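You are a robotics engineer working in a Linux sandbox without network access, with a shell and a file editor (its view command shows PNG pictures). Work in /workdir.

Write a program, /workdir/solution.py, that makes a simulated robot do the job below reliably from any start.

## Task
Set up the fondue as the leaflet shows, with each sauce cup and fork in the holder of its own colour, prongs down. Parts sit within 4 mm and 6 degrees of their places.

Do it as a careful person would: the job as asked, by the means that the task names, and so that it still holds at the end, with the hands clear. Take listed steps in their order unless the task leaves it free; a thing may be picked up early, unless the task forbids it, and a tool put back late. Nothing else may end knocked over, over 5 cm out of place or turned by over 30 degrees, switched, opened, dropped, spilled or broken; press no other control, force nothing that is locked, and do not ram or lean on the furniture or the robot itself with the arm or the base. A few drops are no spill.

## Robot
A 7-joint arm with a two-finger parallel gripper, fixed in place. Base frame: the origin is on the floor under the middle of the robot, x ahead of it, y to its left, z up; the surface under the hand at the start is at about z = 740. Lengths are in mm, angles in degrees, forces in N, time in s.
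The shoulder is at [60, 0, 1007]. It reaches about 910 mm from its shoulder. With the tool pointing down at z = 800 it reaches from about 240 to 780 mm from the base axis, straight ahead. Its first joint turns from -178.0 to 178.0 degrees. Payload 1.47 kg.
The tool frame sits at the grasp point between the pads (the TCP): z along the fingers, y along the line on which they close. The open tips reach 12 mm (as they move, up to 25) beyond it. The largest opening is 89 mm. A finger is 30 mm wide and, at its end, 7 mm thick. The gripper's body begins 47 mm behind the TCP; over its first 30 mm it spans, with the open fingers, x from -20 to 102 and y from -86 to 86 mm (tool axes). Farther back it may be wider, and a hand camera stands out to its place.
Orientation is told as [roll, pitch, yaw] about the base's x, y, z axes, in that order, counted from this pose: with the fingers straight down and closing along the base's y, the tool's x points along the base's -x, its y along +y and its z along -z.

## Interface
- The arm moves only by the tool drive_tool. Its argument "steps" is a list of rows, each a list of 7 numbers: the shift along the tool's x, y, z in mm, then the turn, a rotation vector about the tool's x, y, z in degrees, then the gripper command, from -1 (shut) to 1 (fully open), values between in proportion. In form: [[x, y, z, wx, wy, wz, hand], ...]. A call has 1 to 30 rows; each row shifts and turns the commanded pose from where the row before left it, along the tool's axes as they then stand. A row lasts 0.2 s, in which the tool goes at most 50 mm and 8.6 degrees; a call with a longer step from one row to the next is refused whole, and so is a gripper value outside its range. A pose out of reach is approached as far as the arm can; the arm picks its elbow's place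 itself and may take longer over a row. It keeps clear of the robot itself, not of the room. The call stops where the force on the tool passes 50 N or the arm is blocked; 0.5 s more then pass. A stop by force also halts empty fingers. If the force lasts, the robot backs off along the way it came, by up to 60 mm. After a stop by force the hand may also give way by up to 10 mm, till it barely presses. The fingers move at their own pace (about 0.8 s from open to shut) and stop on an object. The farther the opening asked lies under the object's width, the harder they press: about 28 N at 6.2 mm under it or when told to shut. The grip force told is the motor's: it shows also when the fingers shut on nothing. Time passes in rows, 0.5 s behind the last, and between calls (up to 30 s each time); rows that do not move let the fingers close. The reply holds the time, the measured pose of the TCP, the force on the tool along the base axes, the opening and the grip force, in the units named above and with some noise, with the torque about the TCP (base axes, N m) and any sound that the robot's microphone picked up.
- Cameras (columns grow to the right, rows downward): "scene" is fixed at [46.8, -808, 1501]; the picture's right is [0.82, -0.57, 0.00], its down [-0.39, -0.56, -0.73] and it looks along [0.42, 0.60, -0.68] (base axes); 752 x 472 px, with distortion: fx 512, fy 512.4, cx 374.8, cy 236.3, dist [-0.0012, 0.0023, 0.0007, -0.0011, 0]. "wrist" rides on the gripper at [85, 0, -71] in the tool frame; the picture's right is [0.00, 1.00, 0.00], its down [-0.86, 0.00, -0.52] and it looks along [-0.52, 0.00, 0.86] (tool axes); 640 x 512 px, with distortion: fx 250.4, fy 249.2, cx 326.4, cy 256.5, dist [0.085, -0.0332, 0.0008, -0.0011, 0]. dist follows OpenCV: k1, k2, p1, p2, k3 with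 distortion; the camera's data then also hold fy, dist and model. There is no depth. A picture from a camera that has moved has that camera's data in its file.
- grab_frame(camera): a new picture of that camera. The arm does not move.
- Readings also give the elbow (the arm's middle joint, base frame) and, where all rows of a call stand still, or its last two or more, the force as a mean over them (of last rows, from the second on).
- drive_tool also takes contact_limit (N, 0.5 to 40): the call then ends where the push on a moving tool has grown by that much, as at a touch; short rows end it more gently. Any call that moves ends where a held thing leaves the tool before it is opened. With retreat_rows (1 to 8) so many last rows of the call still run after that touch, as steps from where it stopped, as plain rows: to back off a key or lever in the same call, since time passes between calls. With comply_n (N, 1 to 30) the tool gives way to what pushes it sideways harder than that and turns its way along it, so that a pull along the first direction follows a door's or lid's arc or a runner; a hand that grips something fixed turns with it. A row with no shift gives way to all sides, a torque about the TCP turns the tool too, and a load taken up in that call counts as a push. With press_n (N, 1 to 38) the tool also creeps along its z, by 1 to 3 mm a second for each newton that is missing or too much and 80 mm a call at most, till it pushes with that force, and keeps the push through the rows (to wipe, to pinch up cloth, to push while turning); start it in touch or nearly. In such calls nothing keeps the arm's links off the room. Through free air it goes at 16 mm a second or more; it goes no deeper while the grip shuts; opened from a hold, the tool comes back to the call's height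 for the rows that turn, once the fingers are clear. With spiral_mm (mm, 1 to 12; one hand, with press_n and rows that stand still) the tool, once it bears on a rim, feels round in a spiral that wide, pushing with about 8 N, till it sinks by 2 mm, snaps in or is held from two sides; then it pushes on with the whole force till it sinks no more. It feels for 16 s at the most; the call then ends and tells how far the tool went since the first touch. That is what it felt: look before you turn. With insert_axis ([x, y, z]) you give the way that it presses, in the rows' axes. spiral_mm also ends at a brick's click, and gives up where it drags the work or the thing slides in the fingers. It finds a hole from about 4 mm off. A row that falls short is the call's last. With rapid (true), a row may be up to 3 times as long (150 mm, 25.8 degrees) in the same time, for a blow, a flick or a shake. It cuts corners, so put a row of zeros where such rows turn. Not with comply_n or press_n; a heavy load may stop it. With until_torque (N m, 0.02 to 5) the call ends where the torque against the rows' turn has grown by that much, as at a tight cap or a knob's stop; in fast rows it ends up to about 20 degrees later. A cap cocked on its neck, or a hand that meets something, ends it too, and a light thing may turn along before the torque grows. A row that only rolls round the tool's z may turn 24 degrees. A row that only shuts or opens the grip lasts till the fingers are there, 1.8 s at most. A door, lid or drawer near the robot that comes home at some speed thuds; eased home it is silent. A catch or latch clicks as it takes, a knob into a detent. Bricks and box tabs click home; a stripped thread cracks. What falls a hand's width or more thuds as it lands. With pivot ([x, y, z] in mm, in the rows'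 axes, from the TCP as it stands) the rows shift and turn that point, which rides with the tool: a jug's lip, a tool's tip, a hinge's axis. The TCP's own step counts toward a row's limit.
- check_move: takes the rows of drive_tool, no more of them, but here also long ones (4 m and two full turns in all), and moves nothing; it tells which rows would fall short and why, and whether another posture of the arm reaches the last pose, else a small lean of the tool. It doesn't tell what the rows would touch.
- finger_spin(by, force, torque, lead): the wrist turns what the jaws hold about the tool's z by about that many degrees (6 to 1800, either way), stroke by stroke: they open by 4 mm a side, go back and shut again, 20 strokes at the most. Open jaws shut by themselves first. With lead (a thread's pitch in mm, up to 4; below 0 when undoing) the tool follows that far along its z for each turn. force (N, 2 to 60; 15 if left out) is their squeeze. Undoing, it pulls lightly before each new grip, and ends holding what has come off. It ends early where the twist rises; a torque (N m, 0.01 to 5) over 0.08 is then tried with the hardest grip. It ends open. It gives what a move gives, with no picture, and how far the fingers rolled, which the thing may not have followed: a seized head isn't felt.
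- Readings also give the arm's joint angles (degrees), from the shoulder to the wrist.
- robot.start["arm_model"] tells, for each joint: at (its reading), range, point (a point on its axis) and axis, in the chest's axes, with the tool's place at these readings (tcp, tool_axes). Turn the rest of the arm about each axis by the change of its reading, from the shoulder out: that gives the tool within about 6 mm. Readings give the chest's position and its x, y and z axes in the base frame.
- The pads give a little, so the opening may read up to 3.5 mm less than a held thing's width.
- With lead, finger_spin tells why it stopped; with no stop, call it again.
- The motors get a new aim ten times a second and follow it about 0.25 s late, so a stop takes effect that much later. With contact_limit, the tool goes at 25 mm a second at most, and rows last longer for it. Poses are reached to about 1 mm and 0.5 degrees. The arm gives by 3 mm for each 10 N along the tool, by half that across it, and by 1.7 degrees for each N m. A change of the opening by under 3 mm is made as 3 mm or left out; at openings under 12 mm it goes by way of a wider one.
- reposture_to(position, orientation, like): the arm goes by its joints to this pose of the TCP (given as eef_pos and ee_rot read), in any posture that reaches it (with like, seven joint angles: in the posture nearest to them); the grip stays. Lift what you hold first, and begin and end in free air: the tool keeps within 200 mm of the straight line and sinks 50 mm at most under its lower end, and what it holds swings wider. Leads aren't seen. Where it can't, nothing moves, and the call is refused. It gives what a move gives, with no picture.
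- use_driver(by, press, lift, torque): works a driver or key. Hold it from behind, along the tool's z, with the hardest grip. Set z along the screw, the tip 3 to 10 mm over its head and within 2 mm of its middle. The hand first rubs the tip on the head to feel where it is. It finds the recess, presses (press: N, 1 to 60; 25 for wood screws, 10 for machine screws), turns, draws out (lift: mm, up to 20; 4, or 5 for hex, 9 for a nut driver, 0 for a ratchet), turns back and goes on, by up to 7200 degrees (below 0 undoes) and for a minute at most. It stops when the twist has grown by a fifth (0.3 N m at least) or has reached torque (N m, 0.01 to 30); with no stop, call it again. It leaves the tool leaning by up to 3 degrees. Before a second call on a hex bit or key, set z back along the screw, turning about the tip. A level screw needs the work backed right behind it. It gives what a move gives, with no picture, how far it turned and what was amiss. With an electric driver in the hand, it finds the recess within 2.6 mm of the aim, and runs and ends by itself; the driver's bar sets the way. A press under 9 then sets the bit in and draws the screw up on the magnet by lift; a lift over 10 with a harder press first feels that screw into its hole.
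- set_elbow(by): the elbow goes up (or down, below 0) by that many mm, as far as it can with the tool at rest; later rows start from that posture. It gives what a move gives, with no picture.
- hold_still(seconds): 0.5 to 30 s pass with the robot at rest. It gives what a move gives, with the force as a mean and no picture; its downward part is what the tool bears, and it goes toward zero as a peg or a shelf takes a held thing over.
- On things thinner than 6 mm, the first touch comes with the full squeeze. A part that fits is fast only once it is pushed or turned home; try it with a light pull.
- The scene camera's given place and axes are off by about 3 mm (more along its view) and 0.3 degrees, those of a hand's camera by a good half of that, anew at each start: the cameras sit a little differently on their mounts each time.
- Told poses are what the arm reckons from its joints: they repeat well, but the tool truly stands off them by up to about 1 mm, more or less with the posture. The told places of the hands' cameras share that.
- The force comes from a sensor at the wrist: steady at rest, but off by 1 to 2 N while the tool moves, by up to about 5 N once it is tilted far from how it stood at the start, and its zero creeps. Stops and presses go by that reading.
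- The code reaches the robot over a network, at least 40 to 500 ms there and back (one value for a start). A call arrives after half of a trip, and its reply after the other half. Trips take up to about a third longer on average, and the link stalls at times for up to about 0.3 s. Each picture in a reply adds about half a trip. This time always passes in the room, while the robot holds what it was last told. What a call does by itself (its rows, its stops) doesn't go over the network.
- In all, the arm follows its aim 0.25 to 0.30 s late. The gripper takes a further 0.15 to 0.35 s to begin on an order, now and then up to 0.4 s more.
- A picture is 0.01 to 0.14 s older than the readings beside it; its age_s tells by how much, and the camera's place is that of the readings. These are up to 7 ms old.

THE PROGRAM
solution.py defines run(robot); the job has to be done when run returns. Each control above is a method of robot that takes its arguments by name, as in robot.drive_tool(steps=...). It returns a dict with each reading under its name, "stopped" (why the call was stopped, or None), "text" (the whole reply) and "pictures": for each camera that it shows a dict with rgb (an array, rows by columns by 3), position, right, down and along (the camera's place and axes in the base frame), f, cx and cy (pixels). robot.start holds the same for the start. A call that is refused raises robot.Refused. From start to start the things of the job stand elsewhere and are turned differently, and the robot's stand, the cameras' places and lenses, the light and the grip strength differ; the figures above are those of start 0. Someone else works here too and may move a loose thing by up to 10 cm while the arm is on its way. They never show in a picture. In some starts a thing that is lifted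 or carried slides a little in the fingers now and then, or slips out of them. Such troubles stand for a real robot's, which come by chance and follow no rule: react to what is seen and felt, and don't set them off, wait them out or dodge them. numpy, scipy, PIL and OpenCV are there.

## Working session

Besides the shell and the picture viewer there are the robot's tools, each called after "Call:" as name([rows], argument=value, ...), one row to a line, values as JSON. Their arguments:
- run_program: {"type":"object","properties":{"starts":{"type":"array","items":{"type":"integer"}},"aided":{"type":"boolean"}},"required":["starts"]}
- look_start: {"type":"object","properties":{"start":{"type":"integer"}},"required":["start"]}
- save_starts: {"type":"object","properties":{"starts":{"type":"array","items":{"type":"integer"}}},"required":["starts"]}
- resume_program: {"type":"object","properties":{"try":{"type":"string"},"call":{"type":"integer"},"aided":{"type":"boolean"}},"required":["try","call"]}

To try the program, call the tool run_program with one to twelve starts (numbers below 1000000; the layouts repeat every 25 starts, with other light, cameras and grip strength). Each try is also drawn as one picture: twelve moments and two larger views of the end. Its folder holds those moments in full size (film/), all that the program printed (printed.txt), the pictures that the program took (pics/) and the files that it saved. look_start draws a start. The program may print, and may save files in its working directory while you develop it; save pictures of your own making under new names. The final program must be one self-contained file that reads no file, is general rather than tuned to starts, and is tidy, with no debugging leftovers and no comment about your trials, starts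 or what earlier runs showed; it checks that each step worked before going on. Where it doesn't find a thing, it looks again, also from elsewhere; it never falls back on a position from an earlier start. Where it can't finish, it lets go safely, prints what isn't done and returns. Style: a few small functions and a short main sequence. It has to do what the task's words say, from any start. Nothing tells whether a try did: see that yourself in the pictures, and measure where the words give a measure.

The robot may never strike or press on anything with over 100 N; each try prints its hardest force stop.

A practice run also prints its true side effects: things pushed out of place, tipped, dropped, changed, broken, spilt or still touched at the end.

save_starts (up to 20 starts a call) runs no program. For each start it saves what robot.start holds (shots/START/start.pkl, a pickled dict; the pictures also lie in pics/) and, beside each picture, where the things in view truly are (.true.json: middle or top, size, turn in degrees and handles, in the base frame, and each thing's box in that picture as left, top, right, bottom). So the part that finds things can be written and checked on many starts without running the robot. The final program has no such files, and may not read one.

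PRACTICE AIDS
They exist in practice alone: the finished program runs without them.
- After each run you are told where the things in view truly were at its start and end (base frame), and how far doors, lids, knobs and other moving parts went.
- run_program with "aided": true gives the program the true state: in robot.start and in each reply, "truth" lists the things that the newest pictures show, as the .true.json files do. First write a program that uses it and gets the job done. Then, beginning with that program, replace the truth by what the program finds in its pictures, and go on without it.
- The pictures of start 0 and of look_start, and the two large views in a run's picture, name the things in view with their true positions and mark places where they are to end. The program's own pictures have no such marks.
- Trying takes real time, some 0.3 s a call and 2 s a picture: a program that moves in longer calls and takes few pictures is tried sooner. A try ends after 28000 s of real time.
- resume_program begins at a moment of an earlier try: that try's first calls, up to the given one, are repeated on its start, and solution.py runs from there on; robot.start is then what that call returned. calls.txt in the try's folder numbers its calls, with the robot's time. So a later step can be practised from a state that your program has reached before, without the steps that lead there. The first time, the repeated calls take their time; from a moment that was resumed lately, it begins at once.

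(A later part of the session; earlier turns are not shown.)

View /workdir/v/a.png

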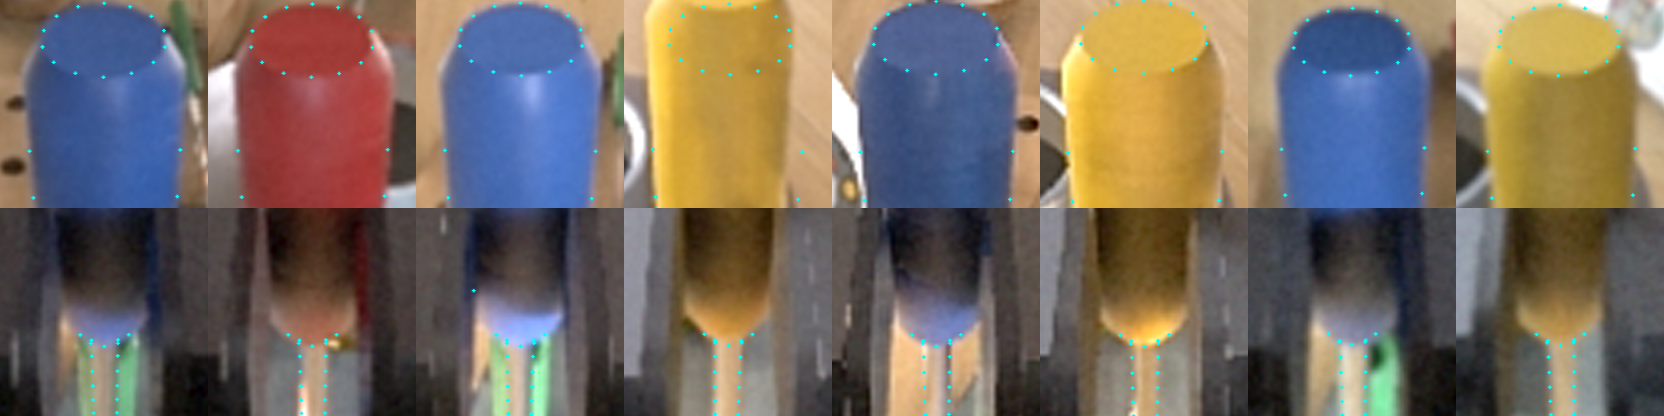

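```bash
cd /workdir && ls && wc -l src/*.py && cat build.sh && cat src/a_base.py src/b_shapes.py src/c_arm.py
```

```text
__pycache__
body.py
body_survey.py
build.sh
cal.py
cal2.py
cal3.py
col.py
dev.py
dv.py
exp_common.py
geo.py
inh.py
kin.py
l.py
lib0.py
m0.npy
m1.py
m2.py
meas.py
mkexp.sh
mont.py
pics
runs
shots
solution.py
src
src_v1
start0
summ.py
t1.py
t2.py
t3.py
t4.py
t5.py
t6.py
v
   78 src/a_base.py
  158 src/b_shapes.py
  101 src/c_arm.py
  230 src/d_vision.py
   34 src/dbg.py
  101 src/e_bench.py
  121 src/f_plan.py
  234 src/g_job.py
 1057 total
#!/bin/bash
# dev build: with debug; "final" strips it
cd /workdir
if [ "$1" = final ]; then cat src/[a-h]_*.py | grep -v '# DBG' > solution.py; else cat src/a_base.py src/dbg.py src/[b-h]_*.py > solution.py; fi
python3 -m py_compile solution.py && wc -l solution.py
"""Sets up the fondue as its leaflet shows. Lengths are in mm, angles in degrees, poses are 4x4."""
from dataclasses import dataclass
from itertools import product

import cv2
import numpy as np
from scipy.spatial.transform import Rotation

TABLE = 740.0


class Trouble(Exception):
    """A step did not go as planned."""


# ---------------------------------------------------------------- geometry

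def shift(x=0.0, y=0.0, z=0.0):
    pose = np.eye(4)
    pose[:3, 3] = x, y, z
    return pose


def turn(x=0.0, y=0.0, z=0.0):
    pose = np.eye(4)
    pose[:3, :3] = cv2.Rodrigues(np.radians([x, y, z], dtype=float))[0]
    return pose


def inv(pose):
    return np.linalg.inv(pose)


def put(pose, points):
    """Points given in a frame, as they lie when that frame has this pose (or each of several)."""
    moved = np.asarray(points, float) @ np.swapaxes(pose[..., :3, :3], -1, -2)
    return moved + (pose[:3, 3] if pose.ndim == 2 else pose[:, None, :3, 3])


def unit(vectors):
    return vectors / np.maximum(np.linalg.norm(vectors, axis=-1, keepdims=True), 1e-9)


def rotvec(pose):
    return Rotation.from_matrix(pose[:3, :3]).as_rotvec(degrees=True)


def polar(radius, angle):
    return radius * np.cos(np.radians(angle)), radius * np.sin(np.radians(angle))


def bearing(vector):
    return np.degrees(np.arctan2(vector[1], vector[0]))


def wrap(angle, period=360):
    return (angle + period / 2) % period - period / 2


def gap(a, b):
    return np.linalg.norm(a[:3, 3] - b[:3, 3])


def lean(pose):
    return np.degrees(np.arccos(np.clip(pose[2, 2], -1, 1)))


def circle(z, radius, at=(0, 0), count=24):
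    x, y = polar(radius, np.arange(count) * 360 / count)
    return np.c_[x + at[0], y + at[1], np.full(count, z)]


def lattice(xs, ys, zs):
    return np.stack(np.meshgrid(xs, ys, zs, indexing="ij"), -1).reshape(-1, 3).astype(float)


DOWN = turn(y=180)



# ---------------------------------------------------------------- what things look like

# hue and its tolerance, least and most saturation, least and most brightness (1 is the picture's median)
COLOURS = {"blue": (222, 30, 0.25, 2, 0.1, 9), "green": (120, 50, 0.2, 2, 0.1, 9), "red": (1, 10, 0.4, 2, 0.1, 9),
           "orange": (15, 9, 0.35, 2, 0.4, 9), "yellow": (41, 8, 0.6, 2, 0.2, 9), "steel": (0, 999, -1, 0.27, 0.25, 9),
           "iron": (0, 999, -1, 0.45, -1, 0.66), "white": (0, 999, -1, 0.24, 0.7, 9)}


class Shape:
    """Edges, colours and bulk of a thing in its own frame, whose z points up from the middle of its foot."""

    def __init__(self):
        self.edges, self.walls, self.bulk, self.coats = np.zeros((0, 12)), np.zeros((0, 6)), np.zeros((0, 3)), []

    def rims(self, z, *radii, at=(0, 0), up=1, out=0):
        """Adds circular edges between a face that looks up (1) or down (-1) and a wall that looks out (1) or in (-1)."""
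        for radius in radii:
            points = circle(z, radius, at, int(12 + radius / 2))
            outward = unit(points - [*at, z])
            faces = np.c_[np.tile([0, 0, up], (len(points), 1)), 0.4 * out * outward]
            self.edges = np.r_[self.edges, np.c_[points, np.cross([0, 0, 1], outward), faces]]
        return self

    def turned(self, *profile, at=(0, 0)):
        """Adds a round wall through the given (z, radius) pairs."""
        for (z0, r0), (z1, r1) in zip(profile, profile[1:]):
            count = int(np.hypot(z1 - z0, r1 - r0) / 6) + 2
            for z, radius in np.linspace((z0, r0), (z1, r1), count):
                self.solid(circle(z, radius, at, int(radius) + 2))
            for z, radius in np.linspace((z0, r0), (z1, r1), count + 2)[1:-1]:
                self.walls = np.r_[self.walls, [[*at, z, radius, (r1 - r0) / (z1 - z0), side] for side in (-1, 1)]]
        return self

    def border(self, *corners):
        for a, b in zip(np.array(corners), np.array(corners[1:])):
            points = np.linspace(a, b, int(np.sqrt(np.linalg.norm(b - a))) + 2)[1:-1]
            self.edges = np.r_[self.edges, np.c_[points, np.tile([*unit(b - a), 0, 0, 1, 0, 0, -1], (len(points), 1))]]
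        return self

    def solid(self, points):
        self.bulk = np.r_[self.bulk, points]
        return self

    def coat(self, colour, inside, outside):
        """Adds points that show the colour, and points around them that do not."""
        self.coats.append((colour, np.vstack(inside), np.vstack(outside)))
        return self

    def middle(self):
        return np.array([0, 0, self.bulk[:, 2].max() / 2])

    def outline(self, eye):
        """Points and directions of the edges and silhouettes that can be seen from the eye."""
        facing = (unit(eye - self.edges[:, None, :3]) * self.edges[:, 6:].reshape(-1, 2, 3)).sum(2)
        edges = self.edges[facing.max(1) > 0.06]
        x, y, z, radius, slope, side = self.walls.T
        cosine = (radius + slope * (eye[2] - z)) / np.hypot(eye[0] - x, eye[1] - y)
        angle = np.arctan2(eye[1] - y, eye[0] - x) + side * np.arccos(np.clip(cosine, -1, 1))
        c, s = np.cos(angle), np.sin(angle)
        walls = np.c_[x + radius * c, y + radius * s, z, slope * c, slope * s, np.ones(len(z))]
        return np.hsplit(np.r_[edges[:, :6], walls[abs(cosine) < 0.9]], 2)


SLAB_TOP = 18
SOCKETS = [polar(65, angle) for angle in (0, 120, 240)]
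HOLDERS = {"yellow": polar(111, -135), "blue": polar(111, 45), "red": polar(111, 135), "green": polar(111, -45)}
TUBES = {"blue": polar(126, 15), "yellow": polar(126, -100), "red": polar(126, 100), "green": polar(126, -15)}


def slab_shape():
    shape = Shape().rims(16, 144.6).rims(18.5, 30, 33.1).solid(circle(14, 143, count=120))
    for at in SOCKETS:
        shape.turned((18, 10), (39, 10), at=at).rims(39, 6.1, 10, at=at)
    for colour, at in HOLDERS.items():
        shape.solid(circle(21, 26, at)).rims(22.5, 23.3, 28, at=at)
        shape.coat(colour, [circle(22, 25.5, at, 8)], [circle(18, 14, at, 6)])
    for colour, at in TUBES.items():
        shape.turned((18, 8.3), (87, 8.3), at=at).rims(86.7, 4.8, 8.3, at=at)
        shape.coat(colour, [lattice([at[0]], [at[1]], range(25, 90, 15))], [circle(18, 24, at, 3)])
    return shape.coat("steel", [circle(18, 85, count=9)], [circle(0, 165, count=12)])


def burner_shape():
    shape = Shape().turned((1, 29), (17, 29)).rims(17.4, 29.1, out=1).rims(16.6, 22.8).rims(0.6, 28.9, up=-1, out=1)
    return shape.coat("steel", [circle(17, 26, count=12), circle(9, 12, count=6)], [circle(9, 41, count=12)])


def tin_shape():
    shape = Shape().turned((1, 21.9), (31, 21.9)).solid(circle(33, 16)).solid(circle(33, 8))
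    shape.rims(0.6, 21.7, up=-1, out=1).rims(30.9, 21.8, out=1).rims(32.9, 19.15)
    return shape.coat("blue", [circle(32, 15, count=9), circle(5, 17, count=9)], [circle(16, 36, count=12)])


def crown_shape():
    shape = Shape().turned((1, 27), (13, 27)).solid(circle(17, 22)).solid(circle(17, 14))
    shape.rims(0.7, 26.9, up=-1, out=1).rims(17, 10.7, 24.95)
    return shape.coat("yellow", [circle(17, 21, count=12)], [circle(9, 38, count=12), circle(17, 4, count=4)])


def cup_shape(colour):
    shape = Shape().turned((8, 25), (35, 27.7)).rims(35.6, 27.9, out=1).rims(35.6, 24.7).rims(4.7, 24, up=-1, out=1)
    shape.solid(circle(0, 22))
    return shape.coat(colour, [circle(33, 24, count=12), circle(8, 18, count=6)], [circle(18, 42, count=12)])


def leg_shape():
    shape = Shape().turned((0, 5.7), (91, 5.7)).turned((94, 3.7), (103, 3.7))
    shape.rims(105, 2.3, out=1).rims(0.4, 5.8, up=-1, out=1)
    return shape.coat("iron", [lattice([0], [0], range(20, 101, 10))], [lattice([-11, 11], [-11, 11], [30, 60, 90, 120])])


def ring_shape():
    shape = Shape().turned((1, 55.8), (15, 55.8)).solid(circle(15, 48, count=48))
    shape.rims(15.6, 47.1, 55.75).rims(1.4, 55.9, up=-1, out=1).rims(0.8, 47.2, up=-1, out=-1)
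    for at in SOCKETS:
        shape.turned((1, 11.5), (15, 11.5), at=at).rims(15, 5.1, 11.5, at=at)
    between_eyes = put(turn(z=60), circle(8, 71, count=3))
    shape.coat("iron", [circle(8, 51.5, count=18)], [circle(8, 33, count=9), put(turn(z=20), between_eyes), between_eyes])
    return shape.coat("iron", [circle(12, 71, count=3)], [between_eyes])


def pot_shape():
    shape = Shape().turned((12, 60), (73, 61)).solid(circle(0, 46, count=48))
    shape.rims(74, 61.9, out=1).rims(74, 57.7).rims(11, 60, up=-1, out=1)
    for side in (-1, 1):
        shape.border((64 * side, -15.3, 63), (85.5 * side, -15.3, 63), (85.5 * side, 15.3, 63), (64 * side, 15.3, 63))
        shape.solid(lattice(np.arange(66, 87, 6.5) * side, range(-15, 16, 6), [54, 63]))
    shape.coat("orange", [circle(72, 60, count=18)], [circle(74, 45, count=9), circle(40, 100, count=9)])
    return shape.coat("orange", [lattice([-80, -68, 68, 80], [-10, 10], [63])], [lattice([-80, 80], [-24, 24], [63])])


def guard_shape():
    shape = Shape().turned((6.7, 64), (20, 27.5), (31, 27.5)).solid(circle(0, 55, count=48))
    shape.rims(6.7, 64.05, out=1).rims(31.1, 24.95)
    return shape.coat("steel", [circle(9, 57, count=12), circle(17, 38, count=6)], [circle(5, 76, count=12)])


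def fork_shape(colour):
    shape = Shape().turned((35, 1.8), (133, 1.8)).turned((138, 5.9), (215, 5.9)).solid(lattice([0], [0], range(0, 221, 5)))
    shape.rims(220, 4.4, out=1).rims(135, 4, up=-1, out=1)
    return shape.coat(colour, [lattice([0], [0], range(139, 218, 6))],
                      [lattice([0], [-14, 0, 14], [126, 229]), lattice([0], [-14, 14], [150, 177, 204])])


def leaflet_shape():
    tilted = shift(z=4) @ turn(y=-60)
    shape = Shape().border(*put(tilted, [(300, -210, 0), (0, -210, 0), (0, 210, 0), (300, 210, 0), (300, -210, 0)]))
    shape.solid(put(tilted, lattice(range(0, 301, 10), range(-210, 211, 10), [0])))
    inside = [lattice([6], range(-180, 181, 40), [0]), lattice(range(10, 200, 40), [-203, 203], [0])]
    outside = [lattice([-14], range(-180, 181, 40), [0]), lattice(range(0, 30, 10), [-225, 225], [0])]
    return shape.coat("white", [put(tilted, np.vstack(inside))], [put(tilted, np.vstack(outside))])


def bowl_shape():
    shape = Shape().turned((0, 25), (34, 37.5)).rims(34, 37.5).solid(lattice(*[range(-18, 19, 6)] * 2, [50]))
    return shape.coat("white", [circle(30, 11, count=9)], [circle(34, 35, count=9), circle(10, 60, count=9)])

# ---------------------------------------------------------------- the arm

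class Chain:
    """Kinematics of the arm, with the elbow kept up."""

    def __init__(self, start):
        model, chest = start["arm_model"], np.array(start["chest position"])
        self.zero, self.limits = np.array(model["at"]), np.array(model["range"])
        self.points, self.axes = np.array(model["point"]) + chest, unit(np.array(model["axis"]))
        self.tool = shift(*(chest + model["tcp"]))
        self.tool[:3, :3] = Rotation.from_matrix(np.array(model["tool_axes"]).T).as_matrix()

    def forward(self, joints):
        """The tool's pose, and a point and the direction of each joint's axis."""
        turns = Rotation.from_rotvec(self.axes * (joints - self.zero)[:, None], degrees=True).as_matrix()
        pose, points, axes = np.eye(4), np.zeros((7, 3)), np.zeros((7, 3))
        for i, (matrix, point) in enumerate(zip(turns, self.points)):
            points[i], axes[i] = put(pose, point), pose[:3, :3] @ self.axes[i]
            pose[:3, 3] += pose[:3, :3] @ (point - matrix @ point)
            pose[:3, :3] = pose[:3, :3] @ matrix
        return pose @ self.tool, points, axes

    def solve(self, goal, joints, upright=0.0):
        """Joint angles near the given ones that reach the goal well inside their ranges, or None."""
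        low, high = self.limits.T + np.array([[8, 8, 8, 33, 8, 8, 15], [-8, -8, -8, -6, -8, -8, -15]])
        for step in range(30):
            pose, points, axes = self.forward(joints)
            error = np.r_[goal[:3, 3] - pose[:3, 3], 300 * np.radians(rotvec(goal @ inv(pose)))]
            if np.linalg.norm(error) < 1 and (abs(upright * joints[2]) < 2 or step > 20):
                return joints
            jacobian = np.r_[np.cross(axes, pose[:3, 3] - points).T, 300 * axes.T]
            inverse = jacobian.T @ np.linalg.inv(jacobian @ jacobian.T + 25 * np.eye(6))
            pull = np.radians([0, 0, -upright * joints[2] * (step < 20), 0, 0, 0, 0])
            change = np.degrees(inverse @ (error - jacobian @ pull) + pull)
            joints = np.clip(joints + change * 25 / max(25, abs(change).max()), low, high)
        return None

    def posture(self, goal):
        azimuth = bearing(goal[:3, 3] - self.points[0])
        roll = wrap(azimuth - bearing(goal[:3, 1]) - 90)
        return self.solve(goal, np.array([azimuth, 15, 0, 100, 0, 65, roll]), 0.7)


def between(a, b, step=40.0, angle=7.5):
    """Poses on the straight way from a to b."""
    spin = rotvec(b @ inv(a))
    count = int(max(1, np.ceil(gap(a, b) / step), np.ceil(np.linalg.norm(spin) / angle)))
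    poses = []
    for part in np.arange(1, count + 1) / count:
        poses.append(turn(*(spin * part)) @ a)
        poses[-1][:3, 3] = a[:3, 3] + part * (b[:3, 3] - a[:3, 3])
    return poses


class Arm:
    """Drives the tool through poses in the base frame and keeps the latest readings."""

    def __init__(self, robot):
        self.robot, self.chain, self.grip = robot, Chain(robot.start), 1.0
        self.read(robot.start)
        self.aim = self.pose

    def read(self, reply):
        self.pose = shift(*reply["eef_pos"])
        self.pose[:3, :3] = Rotation.from_euler("xyz", reply["ee_rot"], degrees=True).as_matrix() @ DOWN[:3, :3]
        self.joints, self.opening = np.array(reply["joint angles"]), reply["opening"]
        self.stopped = reply["stopped"]
        log("   read", reply["time_s"], self.pose[:3, 3], reply["ft_force"], self.opening, self.joints.round(), (self.stopped or "")[:70], SOUND(reply))  # DBG

    def follow(self, poses, **options):
        """Runs through the poses, one row each; tells whether the tool got to the last one."""
        for first in range(0, len(poses), 30):
            rows, start = [], self.aim
            for pose in poses[first:first + 30]:
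                step, self.aim = inv(self.aim) @ pose, pose
                rows.append([*map(float, step[:3, 3]), *map(float, rotvec(step)), self.grip])
            self.read(self.robot.drive_tool(steps=rows, **options))
            if self.stopped or gap(self.aim, self.pose) > 6:
                self.aim = min(between(start, self.aim, 0.3), key=lambda pose: gap(pose, self.pose))
                self.aim = self.aim if gap(self.aim, self.pose) < 2 else self.pose
                return False
        return True

    def slide(self, goal, step=30.0, **options):
        return self.follow(between(self.aim, goal, step), **options)

    def lift(self, height):
        return height == 0 or self.slide(shift(z=height) @ self.aim, 12.0 if height < 60 else 20.0)

    def swing(self, goal, joints):
        """Goes by the joints to the goal, in the given posture; tells whether the tool got there."""
        angles = Rotation.from_matrix(goal[:3, :3] @ DOWN[:3, :3]).as_euler("xyz", degrees=True)
        self.read(self.robot.reposture_to(position=goal[:3, 3].tolist(), orientation=angles.tolist(), like=joints.tolist()))
        arrived = not self.stopped and gap(goal, self.pose) < 3
        self.aim = goal if arrived else self.pose
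        return arrived

    def set_opening(self, width):
        self.grip = float(np.clip(width / 44.5 - 1, -1, 1))
        self.follow([self.aim])
```

```bash
cd /workdir && cat src/d_vision.py src/e_bench.py
```

```text
# ---------------------------------------------------------------- seeing

FLAT = np.array([20, 20, 0, 0, 0, 10])
RANDOM = np.random.default_rng(0)


def hand_boxes(opening):
    """Middles and half sizes of boxes around the hand, in the tool frame and mirrored in y."""
    side, tip = opening / 2, finger_reach(opening)
    spans = np.array([[-15, 15, side, side + 8, tip - 22, tip], [-15, 15, side, side + 18, tip - 55, tip - 22],
                      [-16, 16, side, side + 42, tip - 100, tip - 55], [-22, 25, 0, 52, -85, -47],
                      [-40, 40, 0, 52, -150, -77], [20, 102, 0, 16, -102, -62], [-55, 0, 0, 22, -130, -85]])
    return spans.reshape(-1, 3, 2)


def finger_reach(opening):
    return np.sqrt(55 ** 2 - (opening / 2 - 9) ** 2) - 30


def camera_pose(picture):
    pose = shift(*picture["position"])
    pose[:3, :3] = Rotation.from_matrix(np.c_[picture["right"], picture["down"], picture["along"]]).as_matrix()
    return pose


class Optics:
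    """What is known of the wrist camera: its told place on the hand, the error of that, and its colour cast."""

    def __init__(self, start, tool):
        self.place = inv(tool) @ camera_pose(start["pictures"]["wrist"])
        self.error, self.balance = np.eye(4), np.ones(3)


class View:
    """One picture of the wrist camera."""

    def __init__(self, picture, optics, opening):
        self.lens, self.optics, self.told = picture, optics, camera_pose(picture)
        self.tool = self.told @ inv(optics.place)
        self.image = cv2.GaussianBlur(np.asarray(picture["rgb"], np.float32), (0, 0), 0.6)
        self.hand = np.full(self.image.shape[:2], 5000, np.float32)
        for box in hand_boxes(opening)[:4]:
            for side in (-1, 1):
                pixels = self.pixels(put(self.tool, lattice(*box) * [1, side, 1]))[0]
                cv2.fillConvexPoly(self.hand, cv2.convexHull(pixels.astype(np.int32)), 0)
        self.hand[:4] = self.hand[-4:] = self.hand[:, :4] = self.hand[:, -4:] = 0
        self.free, self.maps = self.hand, {}

    def pose(self):
        return self.told @ self.optics.error

    def pixels(self, points):
        """Where the points lie in the picture, and how far ahead of the camera."""
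        x, y, depth = np.moveaxis(put(inv(self.pose()), points), -1, 0)
        x, y = x / np.maximum(depth, 1), y / np.maximum(depth, 1)
        square = np.minimum(x * x + y * y, 3)
        k1, k2, p1, p2, k3 = self.lens["dist"]
        gain = 1 + square * (k1 + square * (k2 + square * k3)) + 2 * (p1 * y + p2 * x).clip(-0.1, 0.1)
        return np.stack([self.lens["f"] * (x * gain + p2 * square) + self.lens["cx"],
                         self.lens["fy"] * (y * gain + p1 * square) + self.lens["cy"]], -1), depth

    def hide(self, points, slack=8):
        """Takes what lies more than the slack behind these points as unseen."""
        pixels, depth = self.pixels(points)
        self.free = np.full_like(self.hand, 5000)
        shown = np.flatnonzero((depth > 20) & (abs(pixels - [320, 256]).max(1) < 350))
        for i in shown[np.argsort(-depth[shown])]:
            size = int(4.2 * self.lens["f"] / depth[i]) + 1
            cv2.circle(self.free, pixels[i].astype(int).tolist(), size, float(depth[i] + slack), -1)
        self.free = np.minimum(self.free, self.hand)

    def spots(self, points):
        """The points' pixel rows and columns, and which of them can be seen."""
        pixels, depth = self.pixels(points)
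        column, row = np.moveaxis(np.clip(pixels + 0.5, 0, np.array(self.free.shape[::-1]) - 1).astype(int), -1, 0)
        return (row, column), (depth > 20) & (depth < self.free[row, column])

    def colour(self, name):
        """How well each pixel fits a colour, from 0 to 1."""
        if name not in self.maps:
            balanced = (self.image * self.optics.balance).astype(np.float32)
            hue, saturation, value = cv2.split(cv2.cvtColor(balanced, cv2.COLOR_RGB2HSV))
            value /= np.median(value[self.hand > 0])
            middle, tolerance, pale, vivid, dark, bright = COLOURS[name]
            margin = np.minimum.reduce([(tolerance - abs(wrap(hue - middle))) / 5, (saturation - pale) / 0.1,
                                        (vivid - saturation) / 0.1, (value - dark) / 0.15, (bright - value) / 0.15])
            self.maps[name] = cv2.GaussianBlur(np.clip(margin + 0.5, 0, 1), (0, 0), 1)
        return self.maps[name]

    def contour(self, shape, pose):
        """The shape's visible edge points, their pixels and the edge's normal there."""
        points, along = shape.outline((inv(pose) @ self.pose())[:3, 3])
        seen = self.spots(put(pose, points))[1]
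        points, along = points[seen], along[seen]
        start = self.pixels(put(pose, points))[0]
        return points, start, unit(self.pixels(put(pose, points + 0.1 * along))[0] - start)[:, ::-1] * [-1, 1]

    def alignment(self, shape, pose, trials):
        """How well the picture's edges run along the shape's at each of the trial poses near the given one."""
        if "edges" not in self.maps:
            slope = ((cv2.Sobel(self.image, -1, 1, 0) + 1j * cv2.Sobel(self.image, -1, 0, 1)) ** 2).sum(2)
            slope /= abs(slope) + 1200
            self.maps["edges"] = cv2.GaussianBlur(slope.real, (0, 0), 1.5) + 1j * cv2.GaussianBlur(slope.imag, (0, 0), 1.5)
        points, _, normal = self.contour(shape, pose)
        spots, seen = self.spots(put(trials, points))
        return ((self.maps["edges"][spots] * (normal @ [1, -1j]) ** 2).real * seen).sum(-1) / (len(points) + 5)

    def match(self, shape, pose, reach):
        """For the shape's visible edge points: the nearest edge within reach pixels, its normal and its strength."""
        points, start, normal = self.contour(shape, pose)
        if not len(points):
            return points, start, normal, np.zeros(0)
        steps = np.arange(-reach - 1, reach + 1.1, 0.25)
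        across = (start[:, None] + steps[:, None] * normal[:, None]).astype(np.float32)
        profile = cv2.remap(self.image, across[..., 0], across[..., 1], cv2.INTER_CUBIC, borderMode=cv2.BORDER_REPLICATE)
        change = np.linalg.norm(profile[:, 4:] - profile[:, :-4], axis=2)
        before, here, after, steps = change[:, :-2], change[:, 1:-1], change[:, 2:], steps[3:-3]
        peaks = here * (here >= before) * (here > after)
        best = np.arange(len(points)), (peaks * np.exp(-1.4 * (steps / reach) ** 2)).argmax(1)
        offset = steps[best[1]] + ((before - after) / np.minimum(before - 2 * here + after, -1e-3) / 8)[best].clip(-0.2, 0.2)
        return points, start + offset[:, None] * normal, normal, peaks[best] ** 2 / (peaks[best] ** 2 + 36)


def coverage(views, colour, points):
    """The share of the colour at the points (last but one axis), over the views that show them; a half if none does."""
    total = count = 0
    for view in views:
        spots, seen = view.spots(points)
        total, count = total + (view.colour(colour)[spots] * seen).mean(-1), count + seen.mean(-1)
    return (total + 0.2) / (count + 0.4)


def likeness(shape, views, poses, stride=1):
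    """How well the shape's colours fit the views at each of the poses, up to 1."""
    return sum(coverage(views, colour, put(poses, inside[::stride])) - coverage(views, colour, put(poses, outside[::stride]))
               for colour, inside, outside in shape.coats) / len(shape.coats)


def fit(shape, views, pose, spread, frame=None, reaches=(6, 4, 2, 2)):
    """Draws the pose onto the edges in the views; also gives the share of edges that agree.

    spread tells how far it may shift along and turn about the frame's axes. Six more values free the camera's mount.
    """
    frame = shift(*put(pose, shape.middle())) if frame is None else frame
    optics, error, spread = views[0].optics, views[0].optics.error, np.r_[spread, np.zeros(12 - len(spread))]

    def moved(state):
        change = state * spread
        optics.error = error @ shift(*change[6:9]) @ turn(*change[9:])
        return frame @ shift(*change[:3]) @ turn(*change[3:6]) @ inv(frame) @ pose

    def misfit(state):
        trial = moved(state)
        return np.concatenate([((view.pixels(put(trial, points))[0] - edge) * normal).sum(1)
                               for view, (points, edge, normal, _) in zip(views, matches)])

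    state = np.zeros(12)
    for reach in reaches:
        matches = [view.match(shape, moved(state), reach) for view in views]
        strength = np.concatenate([match[3] for match in matches])
        residual = misfit(state)
        slopes = np.array([100 * (misfit(state + step / 100) - residual) if step @ spread else 0 * residual
                           for step in np.eye(12)])
        for _ in range(4):
            weighted = slopes * strength / (1 + (residual / (0.25 * reach)) ** 2)
            step = -np.linalg.solve(weighted @ slopes.T + np.eye(12), weighted @ residual + state)
            state, residual = state + step, residual + step @ slopes
    return moved(state), (strength * np.exp(-residual ** 2)).sum() / (len(strength) + 5)


def motions(states):
    """Poses from rows of shifts and rotation vectors."""
    poses = np.tile(np.eye(4), (len(states), 1, 1))
    poses[:, :3, :3], poses[:, :3, 3] = Rotation.from_rotvec(states[:, 3:], degrees=True).as_matrix(), states[:, :3]
    return poses


def climb(rate, states, step):
    """Breeds the states towards a high rating with ever smaller random steps, keeping unlike ones; the best come first."""
    scores = rate(states)
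    for size in np.geomspace(1, 0.06, 12):
        order = np.argsort(-scores)
        niches = np.unique(states[order] // np.maximum(2 * step, 0.1), axis=0, return_index=True)[1]
        best = order[np.sort(niches)[:int(24 + 250 * size ** 2)]]
        trials = np.repeat(states[best], 6, axis=0)
        trials += RANDOM.normal(0, size, trials.shape) * step
        states, scores = np.r_[states[best], trials], np.r_[scores[best], rate(trials)]
    return states[np.argsort(-scores)]


def settle(shape, views, pose, spread, frame=None):
    """The best pose within the spread of a guess, and its score."""
    frame = shift(*put(pose, shape.middle())) if frame is None else frame

    def poses(states):
        return frame @ motions(states * spread) @ inv(frame) @ pose

    def rate(states):
        edges = np.mean([view.alignment(shape, pose, poses(states)) for view in views], 0)
        return edges + 0.3 * likeness(shape, views, poses(states)) - 0.01 * (states ** 2).sum(1)

    best = poses(climb(rate, RANDOM.normal(0, 1, (1200, 6)) * RANDOM.uniform(0, 1.5, (1200, 1)), 0.5)[:1])[0]
    best, agreement = fit(shape, views, best, np.minimum(spread, 2), frame, (3, 2, 2))
    return best, agreement * likeness(shape, views, best)


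def search(shape, views, rest, middle, reach, taken):
    """The best pose of a shape that rests as given within reach of a point but not at a taken one, and its score."""
    pivot = shape.coats[0][1].mean(0)
    rest = shift(*-put(rest, pivot)[:2]) @ rest
    states = RANDOM.uniform(-1, 1, (int(reach ** 2 / 7), 6)) * [reach, reach, 0, 0, 0, 180] + [*middle[:2], 0, 0, 0, 0]
    states = states[(np.hypot(*(states[:, :2] - middle[:2]).T) < reach) & (abs(np.hypot(*states[:, :2].T) - 570) < 380)]
    states = states[np.argsort(-likeness(shape, views, motions(states) @ rest, 4))[:3000]]
    states = climb(lambda trials: likeness(shape, views, motions(trials) @ rest), states, np.array([10, 10, 0, 0, 0, 30]))
    poses = motions(np.stack([states, states + [0, 0, 0, 0, 0, 180]], 1).reshape(-1, 6)) @ rest
    found = []
    while len(found) < 6 and len(poses):
        pose, agreement = fit(shape, views, poses[0], FLAT)
        found.append((pose, agreement * likeness(shape, views, pose)))
        middles = put(poses, shape.middle()[None])[:, 0]
        poses = poses[np.linalg.norm(middles - middles[0], axis=1) > 8]

    def worth(candidate):
        return candidate[1] * all(np.linalg.norm(put(candidate[0], shape.middle()) - point) > 11 for point in taken)

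    best = max(found, key=worth)
    best = max(best, settle(shape, views, best[0], FLAT / 2), key=worth)
    return best[0], worth(best)


# ---------------------------------------------------------------- the things on the table

@dataclass(eq=False)
class Thing:
    name: str
    shape: Shape
    seat: np.ndarray = None  # where it belongs, in the slab's frame
    width: float = 0  # between the fingers
    grips: list = ()  # tool poses in its own frame, the best first
    period: int = 15  # it is the same after a turn by this much
    rest: np.ndarray = None  # how it is laid out, if not upright on the table
    mount: np.ndarray = None  # bulk of what it is laid out in
    pose: np.ndarray = None
    seated: bool = False


def grips(width, low, pitches=(0, 20, 35, -20, 45, -35), sides=(0,), turns=(0,)):
    """Tool poses whose finger tips come down to the height low, about the axis or on a wall to its side."""
    poses = []
    for pitch, angle, side in product(pitches, turns, sides):
        slant = np.sin(np.radians(pitch))
        tips = turn(z=angle + 180 * (side < 0)) @ shift(-9 * (slant if side else np.sign(slant)), side, low + 15 * abs(slant))
        poses.append(tips @ turn(y=pitch) @ shift(z=finger_reach(width)) @ DOWN)
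    return poses


def fondue_parts():
    """The parts in the leaflet's order."""
    block = np.vstack([circle(16, radius) for radius in (20, 28, 35)])
    rack = np.r_[lattice([7], range(-24, 25, 6), [193, 199, 205]), lattice([4], range(-24, 25, 6), [50, 55, 60])]
    return [
        Thing("burner cup", burner_shape(), shift(z=18), 57.6, grips(58, 4)),
        Thing("fuel tin", tin_shape(), shift(z=22), 43.5, grips(44, 17)),
        Thing("burner crown", crown_shape(), shift(z=40.5), 53.6, grips(54, 3.5)),
        *(Thing(f"{colour} sauce cup", cup_shape(colour), shift(*at, 18), 55.2, grips(55, 16))
          for colour, at in HOLDERS.items()),
        *(Thing("iron leg", leg_shape(), shift(*at, 18), 12, grips(12, 64), rest=shift(z=6), mount=block)
          for at in SOCKETS),
        Thing("pot ring", ring_shape(), shift(z=109.7), 10.4, grips(10, 2.5, (0, 10, -10), (50, -50), (90, 70, 110)), 120),
        Thing("fondue pot", pot_shape(), shift(z=120) @ turn(z=90), 6.7,
              grips(7, 44, (0, 15, -15, 30), (58.5, -58.5), (0, 25, -25, 45, -45)), 180),
        Thing("splash guard", guard_shape(), shift(z=188), 55.2, grips(55, 20.5)),
        *(Thing(f"{colour} fondue fork", fork_shape(colour), shift(*at, 18), 11.5, grips(12, 141, (75, 90, 60)),
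                rest=shift(z=22) @ turn(y=-90), mount=rack) for colour, at in TUBES.items())]


class Ground:
    """Height map of the table and of what stands on it."""

    def __init__(self, points):
        self.heights = {0: np.full((1100, 1100), TABLE, np.float32)}
        np.maximum.at(self.heights[0], self.cells(points), points[:, 2])

    @staticmethod
    def cells(points):
        return tuple((points[:, :2].T / 2 + 550).astype(int).clip(0, 1099))

    def rise(self, points, margin):
        """How far the points have to go up to clear everything within the margin around them."""
        if margin not in self.heights:
            disc = cv2.getStructuringElement(cv2.MORPH_ELLIPSE, (margin + 1, margin + 1))
            self.heights[margin] = cv2.dilate(self.heights[0], disc)
        return (self.heights[margin][self.cells(points)] - points[:, 2]).max()


class Bench:
    """The robot, and what it knows of the table."""

    def __init__(self, robot):
        self.robot, self.arm = robot, Arm(robot)
        self.optics = Optics(robot.start, self.arm.pose)
        self.slab, self.parts = Thing("slab", slab_shape()), fondue_parts()
        self.others = [Thing("leaflet", leaflet_shape()), Thing("bowl", bowl_shape())]
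        self.fixed = np.vstack([circle(1050, radius, self.arm.chain.points[0], 90) for radius in range(10, 110, 10)])
        self.held = self.grip = None

    def known(self, without=None):
        things = [self.slab, *self.others, *self.parts]
        return [thing for thing in things if thing.pose is not None and thing is not without]

    def bulk(self, without=None):
        return np.vstack([np.zeros((0, 3)), *(put(thing.pose, thing.shape.bulk) for thing in self.known(without))])

    def ground(self, without=None):
        points = [self.fixed, self.bulk(without)]
        if self.slab.pose is not None:
            points += [put(self.slab.pose, circle(SLAB_TOP, radius, count=150)) for radius in range(0, 144, 6)]
        return Ground(np.vstack(points))

    def look(self):
        reply = self.robot.grab_frame(camera="wrist")
        TRUTH(reply)  # DBG
        return View(reply["pictures"]["wrist"], self.optics, self.arm.opening)

    def move_slab(self, pose):
        for part in self.parts:
            if part.seated:
                part.pose = pose @ inv(self.slab.pose) @ part.pose
        self.slab.pose = pose
```

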